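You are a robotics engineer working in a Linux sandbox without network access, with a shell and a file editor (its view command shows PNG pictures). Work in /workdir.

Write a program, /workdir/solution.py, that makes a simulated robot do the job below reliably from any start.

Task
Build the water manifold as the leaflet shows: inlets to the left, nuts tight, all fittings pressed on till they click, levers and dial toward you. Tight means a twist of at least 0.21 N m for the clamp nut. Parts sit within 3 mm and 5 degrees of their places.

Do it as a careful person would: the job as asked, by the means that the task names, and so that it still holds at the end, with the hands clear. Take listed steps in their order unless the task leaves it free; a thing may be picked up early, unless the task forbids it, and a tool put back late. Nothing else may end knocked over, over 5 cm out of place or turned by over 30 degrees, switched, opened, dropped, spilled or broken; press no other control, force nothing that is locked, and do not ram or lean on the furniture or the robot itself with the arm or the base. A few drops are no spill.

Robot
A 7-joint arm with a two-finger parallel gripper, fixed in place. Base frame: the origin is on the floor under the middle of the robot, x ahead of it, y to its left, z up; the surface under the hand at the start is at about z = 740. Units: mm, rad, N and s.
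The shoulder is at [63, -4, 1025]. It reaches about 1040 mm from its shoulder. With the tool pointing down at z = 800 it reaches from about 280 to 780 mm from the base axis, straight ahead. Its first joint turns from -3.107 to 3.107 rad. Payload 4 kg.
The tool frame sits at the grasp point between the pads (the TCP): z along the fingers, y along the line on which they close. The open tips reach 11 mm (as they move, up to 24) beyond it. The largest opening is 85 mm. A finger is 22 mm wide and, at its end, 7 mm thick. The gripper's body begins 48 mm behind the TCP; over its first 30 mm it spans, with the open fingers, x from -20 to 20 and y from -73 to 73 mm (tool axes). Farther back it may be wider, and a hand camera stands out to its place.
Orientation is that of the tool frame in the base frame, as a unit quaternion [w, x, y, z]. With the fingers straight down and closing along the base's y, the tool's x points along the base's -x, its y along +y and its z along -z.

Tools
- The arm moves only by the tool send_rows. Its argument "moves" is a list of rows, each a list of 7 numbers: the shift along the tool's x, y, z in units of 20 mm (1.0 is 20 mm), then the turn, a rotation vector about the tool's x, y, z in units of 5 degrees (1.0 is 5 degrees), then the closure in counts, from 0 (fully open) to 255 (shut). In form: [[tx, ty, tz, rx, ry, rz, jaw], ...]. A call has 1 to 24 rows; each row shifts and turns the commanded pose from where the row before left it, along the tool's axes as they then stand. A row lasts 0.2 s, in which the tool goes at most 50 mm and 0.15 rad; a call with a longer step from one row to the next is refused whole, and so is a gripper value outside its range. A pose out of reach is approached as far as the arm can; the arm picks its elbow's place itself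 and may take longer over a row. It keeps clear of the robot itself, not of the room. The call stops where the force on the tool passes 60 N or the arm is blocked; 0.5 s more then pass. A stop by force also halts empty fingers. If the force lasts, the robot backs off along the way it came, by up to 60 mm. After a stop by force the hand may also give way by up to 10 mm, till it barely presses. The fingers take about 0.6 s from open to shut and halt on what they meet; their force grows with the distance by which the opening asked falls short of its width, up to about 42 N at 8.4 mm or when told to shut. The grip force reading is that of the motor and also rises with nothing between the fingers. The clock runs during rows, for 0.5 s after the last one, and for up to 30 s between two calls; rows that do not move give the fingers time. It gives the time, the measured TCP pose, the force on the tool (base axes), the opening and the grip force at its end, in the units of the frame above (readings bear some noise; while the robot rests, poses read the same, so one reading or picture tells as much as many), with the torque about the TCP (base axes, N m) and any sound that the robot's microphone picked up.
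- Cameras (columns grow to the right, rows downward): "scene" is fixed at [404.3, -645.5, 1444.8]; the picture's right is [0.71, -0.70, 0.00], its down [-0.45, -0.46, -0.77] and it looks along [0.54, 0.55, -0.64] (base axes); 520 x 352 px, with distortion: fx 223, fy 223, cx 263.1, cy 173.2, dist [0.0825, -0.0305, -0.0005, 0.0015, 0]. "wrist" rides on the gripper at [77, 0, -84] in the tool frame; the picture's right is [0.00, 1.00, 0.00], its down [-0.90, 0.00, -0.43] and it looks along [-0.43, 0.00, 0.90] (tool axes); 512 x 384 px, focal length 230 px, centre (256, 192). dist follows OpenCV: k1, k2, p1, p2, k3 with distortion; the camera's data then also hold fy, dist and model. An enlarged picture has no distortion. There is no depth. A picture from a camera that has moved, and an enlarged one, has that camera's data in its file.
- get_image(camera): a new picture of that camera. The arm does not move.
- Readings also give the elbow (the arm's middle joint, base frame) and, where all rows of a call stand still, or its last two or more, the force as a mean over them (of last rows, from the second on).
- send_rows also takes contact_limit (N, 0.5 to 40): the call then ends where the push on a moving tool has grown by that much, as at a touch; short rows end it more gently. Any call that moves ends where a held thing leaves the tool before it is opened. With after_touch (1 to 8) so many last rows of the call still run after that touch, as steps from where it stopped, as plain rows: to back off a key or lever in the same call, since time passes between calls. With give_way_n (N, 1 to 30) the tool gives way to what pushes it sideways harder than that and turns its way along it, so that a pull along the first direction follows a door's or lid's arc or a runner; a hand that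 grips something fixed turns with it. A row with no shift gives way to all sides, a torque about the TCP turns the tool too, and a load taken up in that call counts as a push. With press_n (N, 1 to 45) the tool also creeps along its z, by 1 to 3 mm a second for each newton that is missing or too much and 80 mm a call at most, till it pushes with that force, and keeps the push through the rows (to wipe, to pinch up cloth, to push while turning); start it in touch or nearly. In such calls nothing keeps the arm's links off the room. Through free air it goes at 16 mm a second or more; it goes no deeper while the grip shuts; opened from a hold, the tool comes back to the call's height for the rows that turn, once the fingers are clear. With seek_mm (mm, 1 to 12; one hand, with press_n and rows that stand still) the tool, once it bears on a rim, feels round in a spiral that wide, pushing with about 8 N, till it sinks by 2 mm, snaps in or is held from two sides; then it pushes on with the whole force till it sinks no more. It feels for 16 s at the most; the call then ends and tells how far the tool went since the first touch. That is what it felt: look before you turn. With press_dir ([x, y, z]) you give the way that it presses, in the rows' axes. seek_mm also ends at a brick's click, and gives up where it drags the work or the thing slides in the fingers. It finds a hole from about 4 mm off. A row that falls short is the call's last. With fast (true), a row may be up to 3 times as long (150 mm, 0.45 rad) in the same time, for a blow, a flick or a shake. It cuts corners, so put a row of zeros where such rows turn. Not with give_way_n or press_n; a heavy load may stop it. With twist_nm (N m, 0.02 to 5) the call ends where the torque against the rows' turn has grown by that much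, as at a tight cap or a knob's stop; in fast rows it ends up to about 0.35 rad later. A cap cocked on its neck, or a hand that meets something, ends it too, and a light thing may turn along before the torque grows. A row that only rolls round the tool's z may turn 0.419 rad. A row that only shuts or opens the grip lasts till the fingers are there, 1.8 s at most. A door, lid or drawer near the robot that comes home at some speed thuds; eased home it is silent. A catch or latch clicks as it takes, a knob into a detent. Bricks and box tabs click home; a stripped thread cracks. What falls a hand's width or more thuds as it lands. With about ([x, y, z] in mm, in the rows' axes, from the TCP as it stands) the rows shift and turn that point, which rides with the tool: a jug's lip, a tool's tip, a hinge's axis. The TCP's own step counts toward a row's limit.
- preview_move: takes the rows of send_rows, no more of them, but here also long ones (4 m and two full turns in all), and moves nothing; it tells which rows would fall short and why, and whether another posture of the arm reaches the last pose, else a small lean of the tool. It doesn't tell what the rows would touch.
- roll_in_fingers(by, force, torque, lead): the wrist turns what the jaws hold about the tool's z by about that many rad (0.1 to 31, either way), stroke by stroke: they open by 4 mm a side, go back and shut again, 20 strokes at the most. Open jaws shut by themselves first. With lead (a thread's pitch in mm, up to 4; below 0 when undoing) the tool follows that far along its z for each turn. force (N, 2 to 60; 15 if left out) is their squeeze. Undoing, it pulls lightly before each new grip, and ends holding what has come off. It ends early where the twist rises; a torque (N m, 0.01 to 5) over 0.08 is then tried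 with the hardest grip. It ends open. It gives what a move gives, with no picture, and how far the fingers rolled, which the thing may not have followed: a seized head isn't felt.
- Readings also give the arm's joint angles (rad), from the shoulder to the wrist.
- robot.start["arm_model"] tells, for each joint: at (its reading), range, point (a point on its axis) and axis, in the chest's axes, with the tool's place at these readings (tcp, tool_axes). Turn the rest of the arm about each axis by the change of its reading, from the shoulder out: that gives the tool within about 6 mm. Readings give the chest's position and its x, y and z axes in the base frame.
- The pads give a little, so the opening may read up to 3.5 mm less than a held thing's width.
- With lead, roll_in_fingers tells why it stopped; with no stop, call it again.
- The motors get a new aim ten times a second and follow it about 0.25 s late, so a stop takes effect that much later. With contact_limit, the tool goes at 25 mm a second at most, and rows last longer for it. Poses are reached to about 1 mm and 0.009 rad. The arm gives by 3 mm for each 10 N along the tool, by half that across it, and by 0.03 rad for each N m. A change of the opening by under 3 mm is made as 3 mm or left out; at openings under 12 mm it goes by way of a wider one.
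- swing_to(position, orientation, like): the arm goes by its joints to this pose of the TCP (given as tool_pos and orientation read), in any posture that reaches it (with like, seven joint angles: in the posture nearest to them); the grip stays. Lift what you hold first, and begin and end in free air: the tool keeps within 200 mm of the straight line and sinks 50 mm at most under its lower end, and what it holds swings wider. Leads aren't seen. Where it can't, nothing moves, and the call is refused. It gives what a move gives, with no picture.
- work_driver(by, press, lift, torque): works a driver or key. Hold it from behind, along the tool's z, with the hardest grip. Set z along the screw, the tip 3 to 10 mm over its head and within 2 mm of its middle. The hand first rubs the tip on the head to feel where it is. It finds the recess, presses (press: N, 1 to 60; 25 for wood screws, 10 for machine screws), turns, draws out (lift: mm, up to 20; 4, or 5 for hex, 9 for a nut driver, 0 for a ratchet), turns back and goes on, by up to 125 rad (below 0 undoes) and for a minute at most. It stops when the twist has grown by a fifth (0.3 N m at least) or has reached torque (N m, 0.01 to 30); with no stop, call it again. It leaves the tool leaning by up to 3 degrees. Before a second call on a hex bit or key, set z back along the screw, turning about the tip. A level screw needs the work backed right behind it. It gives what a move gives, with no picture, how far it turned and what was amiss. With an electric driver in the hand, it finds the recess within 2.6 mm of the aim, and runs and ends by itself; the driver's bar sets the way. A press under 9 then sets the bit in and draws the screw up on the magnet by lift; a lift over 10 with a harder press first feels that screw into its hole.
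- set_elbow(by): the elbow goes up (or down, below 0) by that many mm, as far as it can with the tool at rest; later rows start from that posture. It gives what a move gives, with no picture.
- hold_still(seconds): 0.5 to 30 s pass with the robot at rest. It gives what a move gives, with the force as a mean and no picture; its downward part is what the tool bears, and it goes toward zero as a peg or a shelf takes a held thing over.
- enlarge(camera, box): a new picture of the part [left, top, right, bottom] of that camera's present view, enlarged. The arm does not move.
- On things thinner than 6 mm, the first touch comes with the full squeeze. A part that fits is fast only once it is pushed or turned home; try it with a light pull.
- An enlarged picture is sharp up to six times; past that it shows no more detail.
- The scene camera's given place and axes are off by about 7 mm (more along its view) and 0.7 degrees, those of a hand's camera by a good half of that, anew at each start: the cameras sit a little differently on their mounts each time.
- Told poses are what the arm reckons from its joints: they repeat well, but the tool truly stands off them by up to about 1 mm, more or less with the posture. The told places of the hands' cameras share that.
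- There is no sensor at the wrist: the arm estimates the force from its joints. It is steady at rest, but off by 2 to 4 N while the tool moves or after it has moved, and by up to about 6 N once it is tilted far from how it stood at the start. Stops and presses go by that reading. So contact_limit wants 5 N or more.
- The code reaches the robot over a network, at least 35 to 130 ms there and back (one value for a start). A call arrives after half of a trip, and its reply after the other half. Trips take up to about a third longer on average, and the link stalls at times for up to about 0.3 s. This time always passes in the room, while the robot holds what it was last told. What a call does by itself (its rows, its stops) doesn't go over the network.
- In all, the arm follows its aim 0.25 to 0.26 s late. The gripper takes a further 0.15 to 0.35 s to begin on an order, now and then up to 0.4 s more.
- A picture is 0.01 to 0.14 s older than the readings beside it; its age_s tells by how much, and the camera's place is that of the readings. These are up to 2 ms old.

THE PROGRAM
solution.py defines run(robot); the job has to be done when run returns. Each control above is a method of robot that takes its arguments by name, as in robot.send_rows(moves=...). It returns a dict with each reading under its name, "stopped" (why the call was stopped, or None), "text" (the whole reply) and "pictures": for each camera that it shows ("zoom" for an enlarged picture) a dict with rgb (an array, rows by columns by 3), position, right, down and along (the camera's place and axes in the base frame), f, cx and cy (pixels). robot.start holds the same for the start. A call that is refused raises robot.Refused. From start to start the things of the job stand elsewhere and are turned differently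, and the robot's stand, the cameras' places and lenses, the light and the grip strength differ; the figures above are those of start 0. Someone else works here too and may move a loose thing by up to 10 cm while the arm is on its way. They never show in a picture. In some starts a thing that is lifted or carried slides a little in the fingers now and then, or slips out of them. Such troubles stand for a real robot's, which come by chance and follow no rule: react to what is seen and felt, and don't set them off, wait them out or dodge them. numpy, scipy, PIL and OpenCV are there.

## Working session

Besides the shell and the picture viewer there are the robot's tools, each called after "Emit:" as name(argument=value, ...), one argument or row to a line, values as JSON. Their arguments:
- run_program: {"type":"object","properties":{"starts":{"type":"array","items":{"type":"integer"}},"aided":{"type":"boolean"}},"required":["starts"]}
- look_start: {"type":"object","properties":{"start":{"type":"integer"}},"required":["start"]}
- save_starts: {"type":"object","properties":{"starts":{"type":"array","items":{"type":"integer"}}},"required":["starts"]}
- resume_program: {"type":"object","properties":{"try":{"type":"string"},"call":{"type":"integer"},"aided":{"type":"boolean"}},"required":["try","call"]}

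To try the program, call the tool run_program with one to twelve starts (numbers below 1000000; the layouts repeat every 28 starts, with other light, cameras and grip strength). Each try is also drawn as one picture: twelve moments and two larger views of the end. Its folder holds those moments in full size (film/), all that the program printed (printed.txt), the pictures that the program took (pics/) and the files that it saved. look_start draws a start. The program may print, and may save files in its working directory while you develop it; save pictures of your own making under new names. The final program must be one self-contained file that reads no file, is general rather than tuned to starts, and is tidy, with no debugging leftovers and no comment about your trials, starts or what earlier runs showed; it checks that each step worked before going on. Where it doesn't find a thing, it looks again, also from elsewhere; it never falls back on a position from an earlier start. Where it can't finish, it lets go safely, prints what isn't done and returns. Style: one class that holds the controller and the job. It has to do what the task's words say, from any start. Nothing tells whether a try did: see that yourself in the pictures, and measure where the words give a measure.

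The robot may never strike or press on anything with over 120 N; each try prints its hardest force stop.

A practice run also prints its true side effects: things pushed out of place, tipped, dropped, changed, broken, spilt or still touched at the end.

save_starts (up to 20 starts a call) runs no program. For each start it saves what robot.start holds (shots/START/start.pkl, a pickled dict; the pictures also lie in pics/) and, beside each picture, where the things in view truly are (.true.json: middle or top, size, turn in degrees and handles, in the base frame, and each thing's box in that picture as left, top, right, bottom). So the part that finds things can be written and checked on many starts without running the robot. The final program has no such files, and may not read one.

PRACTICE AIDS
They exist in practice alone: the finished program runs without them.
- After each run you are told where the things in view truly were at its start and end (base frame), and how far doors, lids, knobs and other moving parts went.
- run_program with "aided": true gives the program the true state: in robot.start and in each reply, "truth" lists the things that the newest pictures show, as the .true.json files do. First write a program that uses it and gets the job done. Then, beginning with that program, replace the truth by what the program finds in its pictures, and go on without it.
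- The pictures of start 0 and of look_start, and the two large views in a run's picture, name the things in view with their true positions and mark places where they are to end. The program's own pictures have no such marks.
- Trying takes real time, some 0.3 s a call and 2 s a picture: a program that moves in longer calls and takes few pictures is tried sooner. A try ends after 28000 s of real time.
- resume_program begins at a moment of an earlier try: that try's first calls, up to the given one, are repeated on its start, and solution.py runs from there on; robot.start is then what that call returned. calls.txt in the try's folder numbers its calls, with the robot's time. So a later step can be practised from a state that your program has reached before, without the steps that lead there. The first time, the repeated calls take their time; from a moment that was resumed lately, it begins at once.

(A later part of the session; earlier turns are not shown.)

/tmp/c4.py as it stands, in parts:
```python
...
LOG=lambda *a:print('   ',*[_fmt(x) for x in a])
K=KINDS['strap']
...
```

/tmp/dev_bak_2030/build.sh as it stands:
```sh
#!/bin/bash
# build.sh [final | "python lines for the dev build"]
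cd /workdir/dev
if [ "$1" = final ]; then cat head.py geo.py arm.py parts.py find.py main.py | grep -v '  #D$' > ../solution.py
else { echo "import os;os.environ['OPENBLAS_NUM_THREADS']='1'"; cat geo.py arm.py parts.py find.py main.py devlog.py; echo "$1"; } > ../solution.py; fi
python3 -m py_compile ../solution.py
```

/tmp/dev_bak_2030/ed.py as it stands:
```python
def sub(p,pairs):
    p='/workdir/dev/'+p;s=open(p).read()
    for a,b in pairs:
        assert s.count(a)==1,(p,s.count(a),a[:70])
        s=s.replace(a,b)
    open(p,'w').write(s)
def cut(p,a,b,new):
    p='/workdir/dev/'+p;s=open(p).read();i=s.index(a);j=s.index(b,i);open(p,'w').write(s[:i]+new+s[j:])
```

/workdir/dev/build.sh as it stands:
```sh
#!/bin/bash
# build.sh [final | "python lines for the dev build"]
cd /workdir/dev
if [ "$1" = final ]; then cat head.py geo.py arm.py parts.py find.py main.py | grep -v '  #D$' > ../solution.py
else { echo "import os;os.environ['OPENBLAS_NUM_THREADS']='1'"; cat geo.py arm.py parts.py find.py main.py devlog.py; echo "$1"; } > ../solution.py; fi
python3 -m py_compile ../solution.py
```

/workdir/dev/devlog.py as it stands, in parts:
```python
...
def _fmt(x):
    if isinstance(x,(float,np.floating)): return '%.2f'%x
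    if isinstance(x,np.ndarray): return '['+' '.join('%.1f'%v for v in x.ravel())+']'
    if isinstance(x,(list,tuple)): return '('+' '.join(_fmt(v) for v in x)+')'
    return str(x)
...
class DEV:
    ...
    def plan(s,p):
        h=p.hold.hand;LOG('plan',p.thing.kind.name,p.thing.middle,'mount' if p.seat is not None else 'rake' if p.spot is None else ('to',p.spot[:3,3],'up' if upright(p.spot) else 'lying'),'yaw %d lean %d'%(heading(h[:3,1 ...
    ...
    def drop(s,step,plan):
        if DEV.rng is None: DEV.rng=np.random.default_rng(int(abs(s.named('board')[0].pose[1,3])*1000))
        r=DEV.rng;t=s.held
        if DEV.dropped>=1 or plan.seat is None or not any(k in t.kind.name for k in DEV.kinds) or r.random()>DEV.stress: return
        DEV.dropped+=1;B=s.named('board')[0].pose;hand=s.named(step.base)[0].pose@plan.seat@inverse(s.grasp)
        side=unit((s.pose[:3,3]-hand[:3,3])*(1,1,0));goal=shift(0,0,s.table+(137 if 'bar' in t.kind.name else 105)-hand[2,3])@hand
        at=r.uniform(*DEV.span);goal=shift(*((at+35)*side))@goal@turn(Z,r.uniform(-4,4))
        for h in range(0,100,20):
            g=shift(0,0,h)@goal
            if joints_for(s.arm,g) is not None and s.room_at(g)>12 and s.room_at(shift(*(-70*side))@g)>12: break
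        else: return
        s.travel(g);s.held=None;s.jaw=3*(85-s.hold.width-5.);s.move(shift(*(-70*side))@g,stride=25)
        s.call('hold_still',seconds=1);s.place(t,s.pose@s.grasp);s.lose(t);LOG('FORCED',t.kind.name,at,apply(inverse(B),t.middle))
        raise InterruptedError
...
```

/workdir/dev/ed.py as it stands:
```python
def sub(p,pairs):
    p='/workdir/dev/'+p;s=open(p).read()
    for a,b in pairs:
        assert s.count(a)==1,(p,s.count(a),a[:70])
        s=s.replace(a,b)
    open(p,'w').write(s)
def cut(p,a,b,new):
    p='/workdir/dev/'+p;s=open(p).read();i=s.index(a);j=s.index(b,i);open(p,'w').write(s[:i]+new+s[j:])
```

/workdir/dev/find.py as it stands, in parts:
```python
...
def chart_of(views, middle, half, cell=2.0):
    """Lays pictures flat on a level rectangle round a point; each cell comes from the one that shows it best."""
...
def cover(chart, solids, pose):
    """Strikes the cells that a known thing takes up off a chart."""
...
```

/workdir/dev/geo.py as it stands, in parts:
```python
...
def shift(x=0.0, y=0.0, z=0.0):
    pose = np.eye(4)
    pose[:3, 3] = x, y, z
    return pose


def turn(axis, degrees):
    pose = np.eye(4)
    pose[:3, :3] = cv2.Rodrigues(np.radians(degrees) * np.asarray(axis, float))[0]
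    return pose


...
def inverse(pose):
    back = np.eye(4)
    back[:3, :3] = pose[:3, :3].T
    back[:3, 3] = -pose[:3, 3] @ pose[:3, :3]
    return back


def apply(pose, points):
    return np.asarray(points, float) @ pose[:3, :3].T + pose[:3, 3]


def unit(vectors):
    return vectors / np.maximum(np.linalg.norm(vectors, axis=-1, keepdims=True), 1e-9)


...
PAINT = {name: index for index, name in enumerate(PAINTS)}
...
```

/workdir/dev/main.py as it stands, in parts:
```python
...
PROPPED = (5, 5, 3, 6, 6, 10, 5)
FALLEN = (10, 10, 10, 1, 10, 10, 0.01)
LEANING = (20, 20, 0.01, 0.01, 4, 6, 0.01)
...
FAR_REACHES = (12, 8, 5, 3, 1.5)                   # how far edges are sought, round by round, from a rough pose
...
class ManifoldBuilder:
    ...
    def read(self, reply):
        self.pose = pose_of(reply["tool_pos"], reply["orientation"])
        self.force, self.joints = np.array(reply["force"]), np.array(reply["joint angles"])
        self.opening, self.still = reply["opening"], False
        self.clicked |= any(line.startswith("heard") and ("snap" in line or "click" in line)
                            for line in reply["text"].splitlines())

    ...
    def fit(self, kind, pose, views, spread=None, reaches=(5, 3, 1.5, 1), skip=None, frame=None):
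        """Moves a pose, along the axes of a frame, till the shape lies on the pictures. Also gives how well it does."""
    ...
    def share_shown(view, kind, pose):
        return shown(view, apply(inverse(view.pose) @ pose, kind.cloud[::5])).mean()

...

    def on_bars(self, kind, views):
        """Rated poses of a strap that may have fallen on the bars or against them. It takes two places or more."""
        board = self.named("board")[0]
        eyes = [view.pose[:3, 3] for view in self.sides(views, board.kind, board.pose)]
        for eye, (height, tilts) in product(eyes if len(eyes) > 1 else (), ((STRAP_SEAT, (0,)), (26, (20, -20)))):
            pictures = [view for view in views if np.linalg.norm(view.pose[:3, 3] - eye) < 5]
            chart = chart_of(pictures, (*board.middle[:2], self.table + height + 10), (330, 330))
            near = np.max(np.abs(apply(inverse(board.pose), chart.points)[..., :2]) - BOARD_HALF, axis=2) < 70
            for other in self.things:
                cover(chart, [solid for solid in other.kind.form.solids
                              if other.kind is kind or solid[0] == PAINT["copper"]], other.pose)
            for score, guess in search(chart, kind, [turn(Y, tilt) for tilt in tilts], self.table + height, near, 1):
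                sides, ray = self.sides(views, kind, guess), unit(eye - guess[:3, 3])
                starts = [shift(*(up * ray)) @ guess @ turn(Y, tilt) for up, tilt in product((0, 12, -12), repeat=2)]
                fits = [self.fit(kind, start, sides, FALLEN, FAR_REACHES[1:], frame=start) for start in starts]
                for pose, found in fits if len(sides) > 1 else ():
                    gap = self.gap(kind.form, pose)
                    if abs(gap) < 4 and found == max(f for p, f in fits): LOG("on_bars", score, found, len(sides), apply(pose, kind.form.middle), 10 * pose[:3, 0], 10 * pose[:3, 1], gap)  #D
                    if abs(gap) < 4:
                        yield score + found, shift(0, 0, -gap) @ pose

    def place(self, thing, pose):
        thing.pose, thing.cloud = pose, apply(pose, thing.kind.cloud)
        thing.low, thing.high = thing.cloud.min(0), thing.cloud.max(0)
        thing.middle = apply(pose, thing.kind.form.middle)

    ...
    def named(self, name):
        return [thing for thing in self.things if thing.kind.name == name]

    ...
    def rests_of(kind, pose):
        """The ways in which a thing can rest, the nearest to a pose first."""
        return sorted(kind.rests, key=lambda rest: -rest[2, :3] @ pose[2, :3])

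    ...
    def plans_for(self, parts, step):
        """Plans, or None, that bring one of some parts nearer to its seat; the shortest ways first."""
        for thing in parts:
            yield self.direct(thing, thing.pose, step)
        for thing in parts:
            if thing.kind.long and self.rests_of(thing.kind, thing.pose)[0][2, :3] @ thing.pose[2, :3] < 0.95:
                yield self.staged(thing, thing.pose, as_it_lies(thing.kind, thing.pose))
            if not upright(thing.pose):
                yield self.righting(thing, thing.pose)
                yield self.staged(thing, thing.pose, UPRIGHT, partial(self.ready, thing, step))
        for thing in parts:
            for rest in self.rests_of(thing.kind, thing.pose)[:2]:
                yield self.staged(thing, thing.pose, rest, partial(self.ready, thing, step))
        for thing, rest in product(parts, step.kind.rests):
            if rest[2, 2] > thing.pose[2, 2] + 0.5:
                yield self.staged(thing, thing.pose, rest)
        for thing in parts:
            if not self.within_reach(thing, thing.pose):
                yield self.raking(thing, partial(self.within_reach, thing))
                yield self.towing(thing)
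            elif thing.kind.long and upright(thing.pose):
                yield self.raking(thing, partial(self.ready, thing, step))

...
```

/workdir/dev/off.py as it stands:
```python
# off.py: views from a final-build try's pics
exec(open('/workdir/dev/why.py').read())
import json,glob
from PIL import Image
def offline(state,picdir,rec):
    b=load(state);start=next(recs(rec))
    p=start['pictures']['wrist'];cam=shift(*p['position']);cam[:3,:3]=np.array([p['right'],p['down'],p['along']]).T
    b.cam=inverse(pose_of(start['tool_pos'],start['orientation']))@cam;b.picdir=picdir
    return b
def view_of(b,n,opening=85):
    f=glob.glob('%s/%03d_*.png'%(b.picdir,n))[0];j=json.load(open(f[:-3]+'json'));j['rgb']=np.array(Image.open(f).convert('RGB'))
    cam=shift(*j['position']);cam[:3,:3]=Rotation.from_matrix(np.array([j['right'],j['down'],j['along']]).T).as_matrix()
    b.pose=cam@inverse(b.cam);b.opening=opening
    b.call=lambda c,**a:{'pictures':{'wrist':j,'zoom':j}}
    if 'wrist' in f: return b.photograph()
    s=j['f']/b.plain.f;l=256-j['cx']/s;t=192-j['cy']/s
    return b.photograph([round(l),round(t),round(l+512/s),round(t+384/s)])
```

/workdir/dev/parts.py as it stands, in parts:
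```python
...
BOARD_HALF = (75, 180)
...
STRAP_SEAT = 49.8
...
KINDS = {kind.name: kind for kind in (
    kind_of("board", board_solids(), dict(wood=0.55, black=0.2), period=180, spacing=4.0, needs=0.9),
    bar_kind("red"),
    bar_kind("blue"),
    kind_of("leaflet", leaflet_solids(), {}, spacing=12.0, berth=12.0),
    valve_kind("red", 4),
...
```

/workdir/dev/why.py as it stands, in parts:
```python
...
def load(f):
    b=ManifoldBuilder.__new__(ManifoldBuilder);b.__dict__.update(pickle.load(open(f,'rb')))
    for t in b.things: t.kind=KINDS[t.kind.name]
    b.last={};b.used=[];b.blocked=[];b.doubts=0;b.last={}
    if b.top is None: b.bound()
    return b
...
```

```bash
cd /workdir; cat > /tmp/c5.py <<'EOF'
__name__='x'
exec(open('/tmp/c4.py').read())
b,k=pickle.load(open('/tmp/s_041_start70.pkl','rb'))
for t in b.things+b.lost: t.kind=KINDS[t.kind.name]
vs=k['views'];cv2.imwrite('/tmp/a.png',np.vstack([np.hstack([v.rgb for v in vs[i:i+3]]) for i in (0,3,6)])[...,::-1])
print([round(b.share_shown(v,KINDS['board'],b.named('board')[0].pose),2) for v in vs],b.named('board')[0].middle)
s0=search
def search(*a):
    r=s0(*a)
    if a[-1]==1: print([(_fmt(s),_fmt(apply(p,K.form.middle)),_fmt(10*p[:3,0])) for s,p in s0(*a[:-1],3)])
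    return r
list(b.on_bars(K,vs))
EOF
timeout 100 python3 /tmp/c5.py
```

```text
[np.float64(1.0), np.float64(0.42), np.float64(0.52), np.float64(1.0), np.float64(0.61), np.float64(0.02), np.float64(0.99), np.float64(0.37), np.float64(0.62)] [ 460.20459018 -199.36154896  776.6636477 ]
[('0.36', '[524.2 -65.4 794.0]', '[-0.5 10.0 0.0]'), ('0.34', '[526.2 -119.4 794.0]', '[-0.5 10.0 0.0]'), ('0.33', '[422.2 -97.4 794.0]', '[0.0 10.0 0.0]')]
[('0.43', '[526.4 -59.1 769.9]', '[-1.0 9.3 3.4]'), ('0.40', '[473.8 7.4 769.9]', '[8.5 3.9 -3.4]'), ('0.35', '[524.3 -339.6 769.9]', '[0.5 9.4 -3.4]')]
[('0.40', '[394.2 -309.4 794.0]', '[-1.1 9.9 0.0]'), ('0.37', '[392.2 -185.4 794.0]', '[0.0 10.0 0.0]'), ('0.38', '[392.2 -161.4 794.0]', '[0.0 10.0 0.0]')]
[('0.44', '[396.1 -331.6 769.9]', '[-0.5 9.4 -3.4]'), ('0.45', '[394.3 -199.6 769.9]', '[0.5 9.4 -3.4]'), ('0.42', '[394.3 -173.6 769.9]', '[0.5 9.4 -3.4]')]
[('0.38', '[522.2 -55.4 794.0]', '[0.0 10.0 0.0]'), ('0.33', '[526.2 -119.4 794.0]', '[-0.5 10.0 0.0]'), ('0.32', '[502.2 -65.4 794.0]', '[0.0 10.0 0.0]')]
[('0.44', '[526.3 -47.1 769.9]', '[-0.5 9.4 3.4]'), ('0.47', '[471.7 7.4 769.9]', '[8.3 4.4 -3.4]'), ('0.37', '[528.4 -113.1 769.9]', '[-1.0 9.3 3.4]')]
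```

View /tmp/a.png

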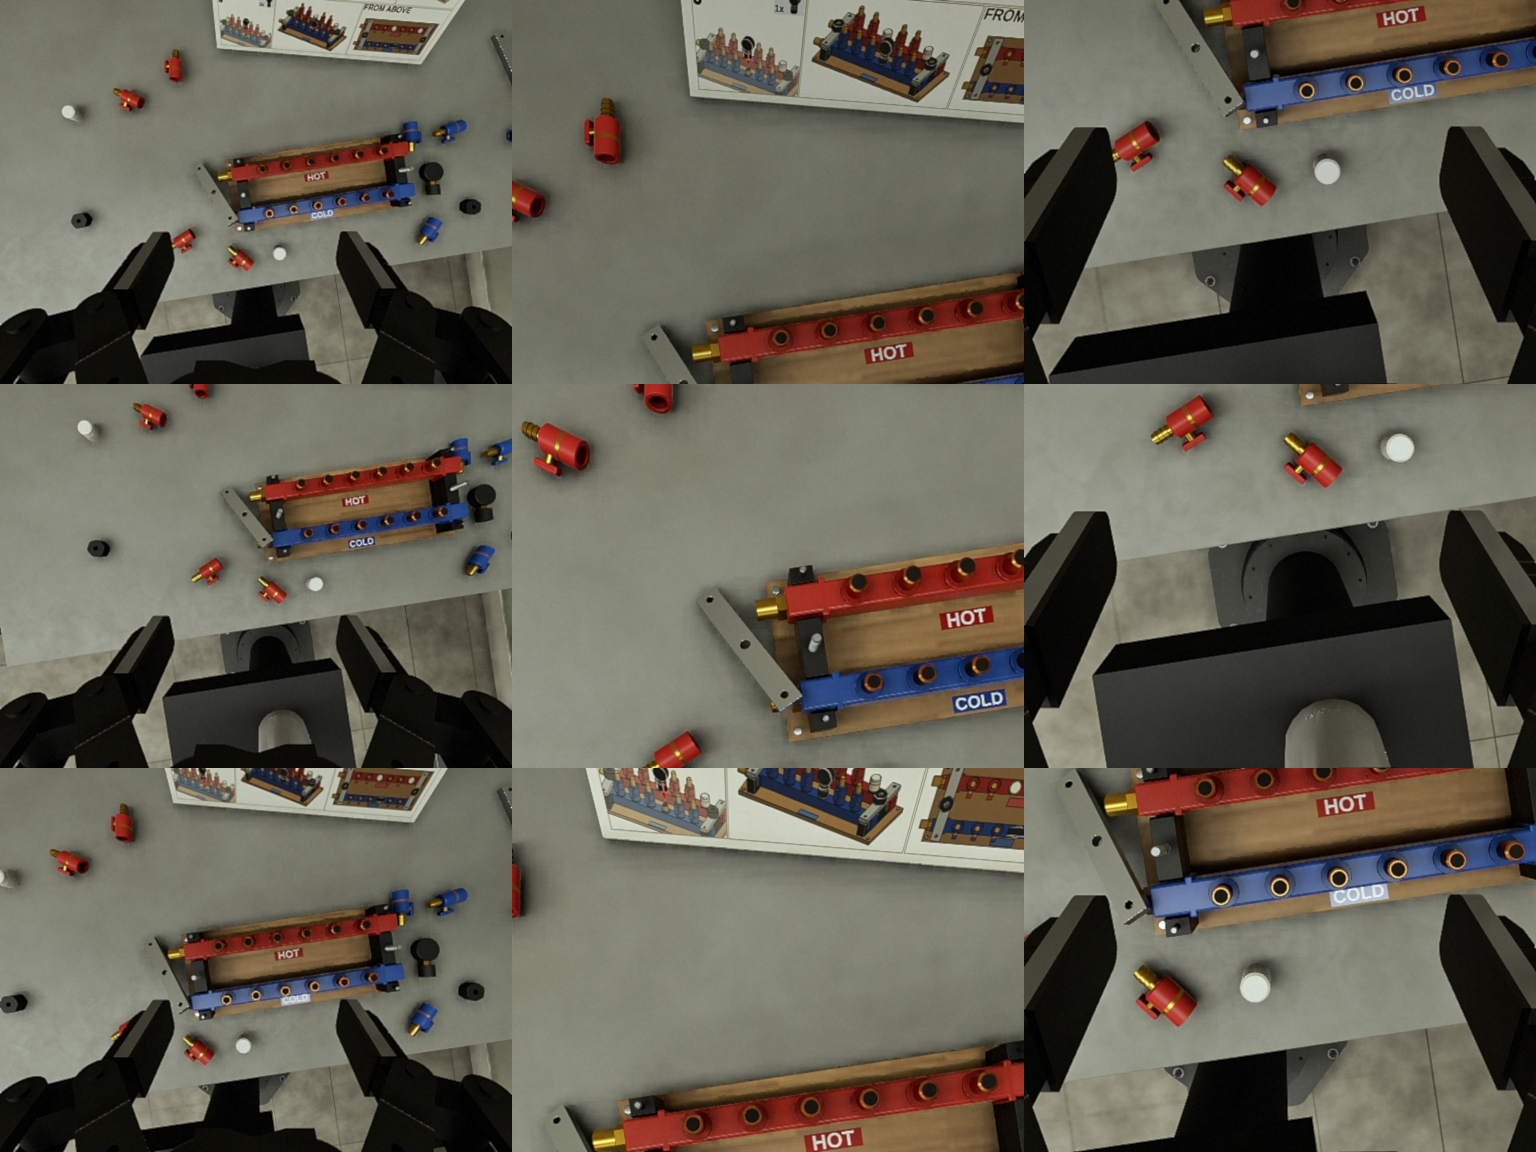

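```bash
cd /workdir/dev; cat > /tmp/e.py <<'EOF'
exec(open('/workdir/dev/ed.py').read())
cut('main.py','    def on_bars(','    def place(','''    def on_bars(self, kind, views):
        """Rated poses of a strap that may have fallen on the bars or against them. It takes two places or more."""
        board = self.named("board")[0]
        eyes = [view.pose[:3, 3] for view in self.sides(views, board.kind, board.pose)]
        for eye, (height, tilts) in product(eyes if len(eyes) > 1 else (), ((STRAP_SEAT, (0,)), (26, (20, -20)))):
            pictures = [view for view in views if np.linalg.norm(view.pose[:3, 3] - eye) < 5]
            chart = chart_of(pictures, (*board.middle[:2], self.table + height + 10), (330, 330))
            near = np.max(np.abs(apply(inverse(board.pose), chart.points)[..., :2]) - BOARD_HALF, axis=2) < 70
            for other in self.things:
                cover(chart, [solid for solid in other.kind.form.solids
                              if other.kind is kind or solid[0] == PAINT["copper"]], other.pose)
            for score, guess in search(chart, kind, [turn(Y, tilt) for tilt in tilts], self.table + height, near, 4):
                sides, ray = self.sides(views, kind, guess), unit(eye - guess[:3, 3])
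                for up, tilt in ((0, 0), (12, 0), (-12, 0), (0, 10), (0, -10)) if len(sides) > 1 else ():
                    start = shift(*(up * ray)) @ guess @ turn(Y, tilt)
                    pose, found = self.fit(kind, start, sides, FALLEN, FAR_REACHES[1:], frame=start)
                    gap = self.gap(kind.form, pose)
                    if abs(gap) < 4 and score + found > 0.9: LOG("on_bars", score, found, len(sides), apply(pose, kind.form.middle), 10 * pose[:3, 0], 10 * pose[:3, 1], gap)  #D
                    if abs(gap) < 4:
                        yield score + found, shift(0, 0, -gap) @ pose

''')
sub('main.py',[('FALLEN = (10, 10, 10, 1, 10, 10, 0.01)','FALLEN = (10, 10, 10, 2, 10, 10, 0.01)'),
('''            if thing.kind.long and self.rests_of(thing.kind, thing.pose)[0][2, :3] @ thing.pose[2, :3] < 0.95:
''','''            if "bar" in thing.kind.name and self.rests_of(thing.kind, thing.pose)[0][2, :3] @ thing.pose[2, :3] < 0.95:
''')])
EOF
python3 /tmp/e.py; ./build.sh; cd ..; timeout 300 python3 /tmp/c4.py | awk '/on_bars/{k=$5 $6 $7; gsub(/\.[0-9]/,"",k); if(s[k]++)next}1'
```

```text
126
    on_bars 0.46 0.60 3 [562.2 -284.3 773.5] [9.2 0.5 -3.9] [-0.6 10.0 -0.2] -0.53
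    on_bars 0.46 0.61 3 [561.7 -284.1 774.8] [9.2 0.5 -3.9] [-0.6 10.0 -0.2] 0.55
    on_bars 0.46 0.58 3 [562.7 -284.6 772.2] [9.2 0.5 -3.8] [-0.6 10.0 -0.2] -1.86
    on_bars 0.28 0.63 3 [561.5 -283.9 775.5] [9.2 0.5 -3.9] [-0.5 10.0 0.1] 1.35
    find strap ((1.20 23) (1.20 22) (1.19 22) (1.19 22))
   time 12.560633897781372
   FOUND [561.7 -284.1 774.1] [9.2 0.5 -3.9] [3.9 0.2 9.2]
    plan strap [561.7 -284.1 774.1] (to [640.0 -120.0 739.7] up) yaw 2 lean 14 w 37 q [-0.1 0.0 0.9 0.1]
041_start48
    on_bars 0.55 0.85 3 [419.6 303.1 797.5] [7.2 6.9 0.0] [-6.9 7.2 -0.1] 1.36
    on_bars 0.55 0.86 3 [419.4 303.0 798.5] [7.2 6.9 -0.1] [-6.9 7.2 -0.1] 1.38
    on_bars 0.55 0.83 3 [419.8 303.1 796.4] [7.2 6.9 0.1] [-6.9 7.2 -0.1] 1.28
    on_bars 0.45 0.56 3 [427.8 278.1 798.3] [7.2 7.0 -0.4] [-7.0 7.2 0.0] -3.76
    on_bars 0.54 0.85 3 [419.6 302.9 796.5] [7.2 6.9 -0.3] [-6.9 7.2 -0.2] 0.28
    on_bars 0.54 0.85 3 [419.5 302.9 797.1] [7.2 6.9 -0.3] [-6.9 7.2 -0.2] 1.02
    find strap ((1.48 0) (1.48 0) (1.48 1) (1.46 0))
   time 9.696975708007812
   FOUND [419.6 303.1 796.1] [7.2 6.9 0.0] [-0.1 0.0 10.0]
   NO PLAN {'ik': 10, 'gap:board': 7, 'gap:red bar': 2, 'gap:blue bar': 1} {'ik': 122, 'gap:board': 33, 'ikhover': 16, 'gap:red bar': 6, 'gap:blue bar': 3}
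1
    plan strap [419.6 303.1 796.1] mount yaw 43 lean 0 w 37 q [0.6 -0.2 0.7 0.3]
041_start55
    on_bars 0.38 0.54 2 [393.1 10.9 782.9] [-0.0 10.0 0.7] [-10.0 -0.0 -0.0] 3.46
    on_bars 0.38 0.53 2 [393.1 10.6 783.4] [-0.0 10.0 0.2] [-10.0 -0.0 -0.0] 3.46
    on_bars 0.38 0.57 2 [392.6 9.1 789.0] [-0.1 9.7 2.4] [-10.0 -0.1 -0.1] 3.08
    find strap ((0.95 13) (0.92 3) (0.91 1) (0.89 7))
   time 9.144160270690918
041_start57
    on_bars 0.53 0.86 3 [502.5 189.2 788.0] [9.9 1.6 -0.4] [-1.6 9.9 -0.1] -3.91
    on_bars 0.45 0.45 3 [441.6 179.0 785.8] [9.8 1.7 0.7] [-1.7 9.9 -0.0] -3.84
    on_bars 0.45 0.45 3 [442.3 179.2 787.5] [9.9 1.6 0.0] [-1.6 9.9 -0.1] -3.48
    find strap ((1.52 2) (1.51 2) (1.50 2) (1.45 2))
   time 13.379907131195068
   FOUND [502.5 189.2 791.9] [9.9 1.6 -0.4] [0.4 0.1 10.0]
    plan strap [502.5 189.2 791.9] mount yaw 9 lean 0 w 29 q [0.1 -0.1 0.8 0.2]
041_start64
    on_bars 0.56 0.85 3 [465.7 82.3 796.6] [10.0 -0.2 -0.1] [0.2 10.0 -0.2] 1.84
    on_bars 0.56 0.84 3 [465.8 82.3 797.1] [10.0 -0.2 -0.0] [0.2 10.0 -0.2] 2.36
    on_bars 0.48 0.84 3 [465.8 82.2 795.4] [-10.0 0.2 0.4] [-0.2 -10.0 0.1] -0.80
    find strap ((1.47 2) (1.47 2) (1.46 2) (1.46 2))
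   time 10.921949625015259
   FOUND [465.7 82.2 795.9] [10.0 -0.2 -0.3] [0.3 0.2 10.0]
   NO PLAN {'gap:board': 16, 'gap:red bar': 4} {'gap:board': 60, 'ik': 100, 'gap:red bar': 20}
1
    plan strap [465.7 82.2 795.9] mount yaw -1 lean 0 w 37 q [0.2 -0.1 0.7 0.3]
041_start70
    on_bars 0.40 0.72 3 [473.3 6.0 770.5] [8.3 4.1 -3.7] [-4.4 9.0 0.1] 0.59
    on_bars 0.40 0.72 3 [473.2 5.9 770.7] [8.3 4.1 -3.7] [-4.4 9.0 0.1] 0.82
    on_bars 0.54 0.67 3 [473.1 5.9 771.4] [8.3 4.1 -3.8] [-4.4 9.0 -0.2] 1.70
    find strap ((1.21 21) (1.20 22) (1.20 22) (1.20 21))
   time 14.335151672363281
   FOUND [473.3 5.9 770.1] [8.3 4.1 -3.7] [3.3 1.7 9.3]
    plan strap [473.3 5.9 770.1] (to [560.0 100.0 739.2] up) yaw 26 lean 14 w 37 q [-0.0 -0.2 0.8 0.4]
033_start48
    on_bars 0.47 0.54 3 [216.5 502.4 806.6] [7.1 7.0 -0.0] [-7.0 7.1 -0.0] -3.99
    find strap ((1.01 0) (0.82 1) (0.77 0) (0.76 0))
   time 12.455301761627197
```

```bash
cd /workdir/dev; python3 - <<'EOF'
exec(open('/workdir/dev/ed.py').read())
sub('devlog.py',[('''        for h in range(0,100,20):
''','''        if 'strap' in t.kind.name:
            side=B[:3,0]*(-1);goal=shift(*(apply(B,(r.uniform(-10,105)-35,np.sign(plan.seat[1,3])*r.uniform(20,190),0))-hand[:3,3])[:2],s.table+105-hand[2,3])@hand@turn(Z,r.uniform(-20,20))
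        for h in range(0,100,20):
''')])
EOF
./build.sh "DEV.stop_at=4;DEV.stress=1;DEV.kinds=('strap',)"
```

```text
(no output)
```

Emit:
run_program(
  starts=[123,125,128,130],
)

```text
start 123: the program ran to its end; ended at 326 s after 216 calls; force stops 0; side effects: none; picture: runs/050_start123/film.png
truly, at the start (base frame, mm): red manifold bar middle [767.0, 78.0, 762.0], turned -104.0 degrees; blue manifold bar middle [673.0, 55.0, 762.0], turned 91.0 degrees; clamp strap middle [640.0, 417.0, 745.0], turned 69.0 degrees; clamp strap middle [693.0, -306.0, 745.0], turned 90.0 degrees; red push-fit valve middle [451.0, 394.0, 751.0], turned 114.0 degrees; red push-fit valve middle [550.0, 354.0, 751.0], turned 23.0 degrees; white stop cap middle [573.0, 480.0, 753.0], turned -83.0 degrees; red push-fit valve middle [747.0, 552.0, 751.0], turned -171.0 degrees; red push-fit valve middle [817.0, 391.0, 751.0], turned -76.0 degrees; white stop cap middle [670.0, 525.0, 753.0], turned 125.0 degrees; blue push-fit valve middle [464.0, -469.0, 751.0], turned -65.0 degrees; blue push-fit valve middle [546.0, -335.0, 751.0], turned 95.0 degrees; blue push-fit valve middle [458.0, -125.0, 751.0], turned 164.0 degrees; pressure gauge middle [572.0, -221.0, 751.0], turned 127.0 degrees; blue push-fit valve middle [608.0, -487.0, 751.0], turned 120.0 degrees; blue push-fit valve middle [804.0, -169.0, 751.0], turned 96.0 degrees
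truly, at the end (base frame, mm): red manifold bar middle [600.0, 64.0, 786.0], turned -90.0 degrees; blue manifold bar middle [519.0, 62.0, 786.0], turned -90.0 degrees; clamp strap middle [560.0, 200.0, 795.0], turned 1.0 degrees; clamp strap middle [560.0, -100.0, 795.0], turned -180.0 degrees; red push-fit valve middle [451.0, 394.0, 751.0], turned 114.0 degrees; red push-fit valve middle [550.0, 354.0, 751.0], turned 23.0 degrees; white stop cap middle [573.0, 480.0, 753.0], turned -83.0 degrees; red push-fit valve middle [747.0, 552.0, 751.0], turned -171.0 degrees; red push-fit valve middle [817.0, 391.0, 751.0], turned -76.0 degrees; white stop cap middle [670.0, 525.0, 753.0], turned 125.0 degrees; blue push-fit valve middle [464.0, -469.0, 751.0], turned -65.0 degrees; blue push-fit valve middle [546.0, -335.0, 751.0], turned 95.0 degrees; blue push-fit valve middle [458.0, -125.0, 751.0], turned 164.0 degrees; pressure gauge middle [572.0, -221.0, 751.0], turned 127.0 degrees; blue push-fit valve middle [608.0, -487.0, 751.0], turned 120.0 degrees; blue push-fit valve middle [804.0, -169.0, 751.0], turned 96.0 degrees
Not finished: dev stop. Still to be put in: red bar, blue bar, strap, strap, nut, nut, red valve, red valve, red valve, red valve, cap, cap, blue valve, blue valve, blue valve, blue valve, blue valve, gauge
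troubles 3 calls 216 t 325 cpu 46 wall 306

start 125: the program ran to its end; ended at 344 s after 226 calls; force stops 0; side effects: none; picture: runs/050_start125/film.png
truly, at the start (base frame, mm): red manifold bar middle [327.0, 154.0, 762.0], turned -95.0 degrees; blue manifold bar middle [595.0, 27.0, 762.0], turned -86.0 degrees; clamp strap middle [758.0, 281.0, 745.0], turned -173.0 degrees; clamp strap middle [571.0, -324.0, 745.0], turned -102.0 degrees; red push-fit valve middle [577.0, 243.0, 751.0], turned -87.0 degrees; red push-fit valve middle [660.0, 349.0, 751.0], turned 1.0 degrees; white stop cap middle [722.0, 404.0, 753.0], turned 37.0 degrees; red push-fit valve middle [344.0, 389.0, 751.0], turned 89.0 degrees; red push-fit valve middle [403.0, 501.0, 751.0], turned -116.0 degrees; white stop cap middle [428.0, 419.0, 753.0], turned -177.0 degrees; blue push-fit valve middle [446.0, -210.0, 751.0], turned -69.0 degrees; blue push-fit valve middle [371.0, -191.0, 751.0], turned -16.0 degrees; blue push-fit valve middle [485.0, -449.0, 751.0], turned 126.0 degrees; pressure gauge middle [672.0, -162.0, 751.0], turned -26.0 degrees; blue push-fit valve middle [642.0, -389.0, 751.0], turned -137.0 degrees; blue push-fit valve middle [578.0, -522.0, 751.0], turned 5.0 degrees
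truly, at the end (base frame, mm): red manifold bar middle [501.0, 13.0, 786.0], turned -90.0 degrees; blue manifold bar middle [420.0, 13.0, 786.0], turned -90.0 degrees; clamp strap middle [460.0, -150.0, 795.0], turned 180.0 degrees; clamp strap middle [461.0, 151.0, 795.0], turned 0.0 degrees; red push-fit valve middle [577.0, 243.0, 751.0], turned -87.0 degrees; red push-fit valve middle [660.0, 349.0, 751.0], turned 1.0 degrees; white stop cap middle [722.0, 404.0, 753.0], turned 37.0 degrees; red push-fit valve middle [344.0, 389.0, 751.0], turned 89.0 degrees; red push-fit valve middle [403.0, 501.0, 751.0], turned -116.0 degrees; white stop cap middle [428.0, 419.0, 753.0], turned -177.0 degrees; blue push-fit valve middle [446.0, -210.0, 751.0], turned -69.0 degrees; blue push-fit valve middle [371.0, -191.0, 751.0], turned -16.0 degrees; blue push-fit valve middle [485.0, -449.0, 751.0], turned 126.0 degrees; pressure gauge middle [672.0, -162.0, 751.0], turned -26.0 degrees; blue push-fit valve middle [642.0, -389.0, 751.0], turned -137.0 degrees; blue push-fit valve middle [578.0, -522.0, 751.0], turned 5.0 degrees
Not finished: dev stop. Still to be put in: red bar, blue bar, strap, strap, nut, nut, red valve, red valve, red valve, red valve, cap, cap, blue valve, blue valve, blue valve, blue valve, blue valve, gauge
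troubles 3 calls 226 t 343 cpu 43 wall 319

start 128: the program ran to its end; ended at 496 s after 331 calls; force stops 0; side effects: none; picture: runs/050_start128/film.png
truly, at the start (base frame, mm): red manifold bar middle [625.0, 3.0, 762.0], turned -90.0 degrees; blue manifold bar middle [568.0, 3.0, 762.0], turned -90.0 degrees; clamp strap middle [647.0, 371.0, 745.0], turned -57.0 degrees; clamp strap middle [605.0, -379.0, 745.0], turned 34.0 degrees; red push-fit valve middle [511.0, 386.0, 751.0], turned 19.0 degrees; red push-fit valve middle [352.0, 192.0, 751.0], turned 72.0 degrees; white stop cap middle [419.0, 227.0, 753.0], turned 80.0 degrees; red push-fit valve middle [545.0, 252.0, 751.0], turned 83.0 degrees; red push-fit valve middle [434.0, 540.0, 751.0], turned 87.0 degrees; white stop cap middle [332.0, 7.0, 753.0], turned 113.0 degrees; blue push-fit valve middle [381.0, -305.0, 751.0], turned -95.0 degrees; blue push-fit valve middle [683.0, -271.0, 751.0], turned -18.0 degrees; blue push-fit valve middle [543.0, -476.0, 751.0], turned -9.0 degrees; pressure gauge middle [442.0, -381.0, 751.0], turned 76.0 degrees; blue push-fit valve middle [570.0, -267.0, 751.0], turned 115.0 degrees; blue push-fit valve middle [329.0, -107.0, 751.0], turned -141.0 degrees
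truly, at the end (base frame, mm): red manifold bar middle [500.0, 14.0, 786.0], turned -90.0 degrees; blue manifold bar middle [419.0, 13.0, 786.0], turned -90.0 degrees; clamp strap middle [461.0, 150.0, 795.0], turned 0.0 degrees; clamp strap middle [455.0, -118.0, 812.0], turned 17.0 degrees; red push-fit valve middle [511.0, 386.0, 751.0], turned 19.0 degrees; red push-fit valve middle [352.0, 192.0, 751.0], turned 72.0 degrees; white stop cap middle [419.0, 227.0, 753.0], turned 80.0 degrees; red push-fit valve middle [545.0, 252.0, 751.0], turned 83.0 degrees; red push-fit valve middle [434.0, 540.0, 751.0], turned 87.0 degrees; white stop cap middle [332.0, 7.0, 753.0], turned 113.0 degrees; blue push-fit valve middle [381.0, -305.0, 751.0], turned -95.0 degrees; blue push-fit valve middle [683.0, -271.0, 751.0], turned -18.0 degrees; pressure gauge middle [442.0, -381.0, 751.0], turned 76.0 degrees; blue push-fit valve middle [570.0, -267.0, 751.0], turned 115.0 degrees; blue push-fit valve middle [329.0, -107.0, 751.0], turned -141.0 degrees; clamp nut middle [659.0, 491.0, 749.0], turned -130.0 degrees
Not finished: dev stop. Still to be put in: red bar, blue bar, strap, strap, nut, nut, red valve, red valve, red valve, red valve, cap, cap, blue valve, blue valve, blue valve, blue valve, blue valve, gauge
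troubles 5 calls 331 t 495 cpu 79 wall 471

start 130: the program ran to its end; ended at 472 s after 273 calls; force stops 0; side effects: none; picture: runs/050_start130/film.png
truly, at the start (base frame, mm): red manifold bar middle [519.0, 430.0, 762.0], turned -43.0 degrees; blue manifold bar middle [470.0, 404.0, 762.0], turned -45.0 degrees; clamp strap middle [312.0, 771.0, 745.0], turned 99.0 degrees; clamp strap middle [708.0, 12.0, 745.0], turned 138.0 degrees; red push-fit valve middle [192.0, 499.0, 751.0], turned 107.0 degrees; red push-fit valve middle [35.0, 607.0, 751.0], turned -163.0 degrees; white stop cap middle [89.0, 537.0, 753.0], turned 178.0 degrees; red push-fit valve middle [154.0, 706.0, 751.0], turned -28.0 degrees; red push-fit valve middle [267.0, 311.0, 751.0], turned -151.0 degrees; white stop cap middle [257.0, 675.0, 753.0], turned -85.0 degrees; blue push-fit valve middle [385.0, 156.0, 751.0], turned -89.0 degrees; blue push-fit valve middle [591.0, 86.0, 751.0], turned -171.0 degrees; blue push-fit valve middle [628.0, 200.0, 751.0], turned 128.0 degrees; pressure gauge middle [835.0, 269.0, 751.0], turned 127.0 degrees; blue push-fit valve middle [342.0, 245.0, 752.0], turned 38.0 degrees; blue push-fit valve middle [567.0, -10.0, 751.0], turned 133.0 degrees
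truly, at the end (base frame, mm): red manifold bar middle [416.0, 363.0, 786.0], turned -45.0 degrees; blue manifold bar middle [359.0, 307.0, 786.0], turned -45.0 degrees; clamp strap middle [290.0, 432.0, 795.0], turned 45.0 degrees; clamp strap middle [430.0, 426.0, 782.0], turned -141.0 degrees; red push-fit valve middle [192.0, 499.0, 751.0], turned 107.0 degrees; red push-fit valve middle [35.0, 607.0, 751.0], turned -163.0 degrees; white stop cap middle [89.0, 537.0, 753.0], turned 178.0 degrees; red push-fit valve middle [154.0, 706.0, 751.0], turned -28.0 degrees; red push-fit valve middle [267.0, 311.0, 751.0], turned -151.0 degrees; white stop cap middle [257.0, 675.0, 753.0], turned -85.0 degrees; blue push-fit valve middle [385.0, 156.0, 751.0], turned -89.0 degrees; blue push-fit valve middle [591.0, 86.0, 751.0], turned -171.0 degrees; blue push-fit valve middle [628.0, 200.0, 751.0], turned 128.0 degrees; pressure gauge middle [835.0, 269.0, 751.0], turned 127.0 degrees; blue push-fit valve middle [342.0, 245.0, 752.0], turned 38.0 degrees; blue push-fit valve middle [567.0, -10.0, 751.0], turned 133.0 degrees
Not finished: dev stop. Still to be put in: red bar, blue bar, strap, strap, nut, nut, red valve, red valve, red valve, red valve, cap, cap, blue valve, blue valve, blue valve, blue valve, blue valve, gauge
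troubles 5 calls 273 t 472 cpu 142 wall 497
```

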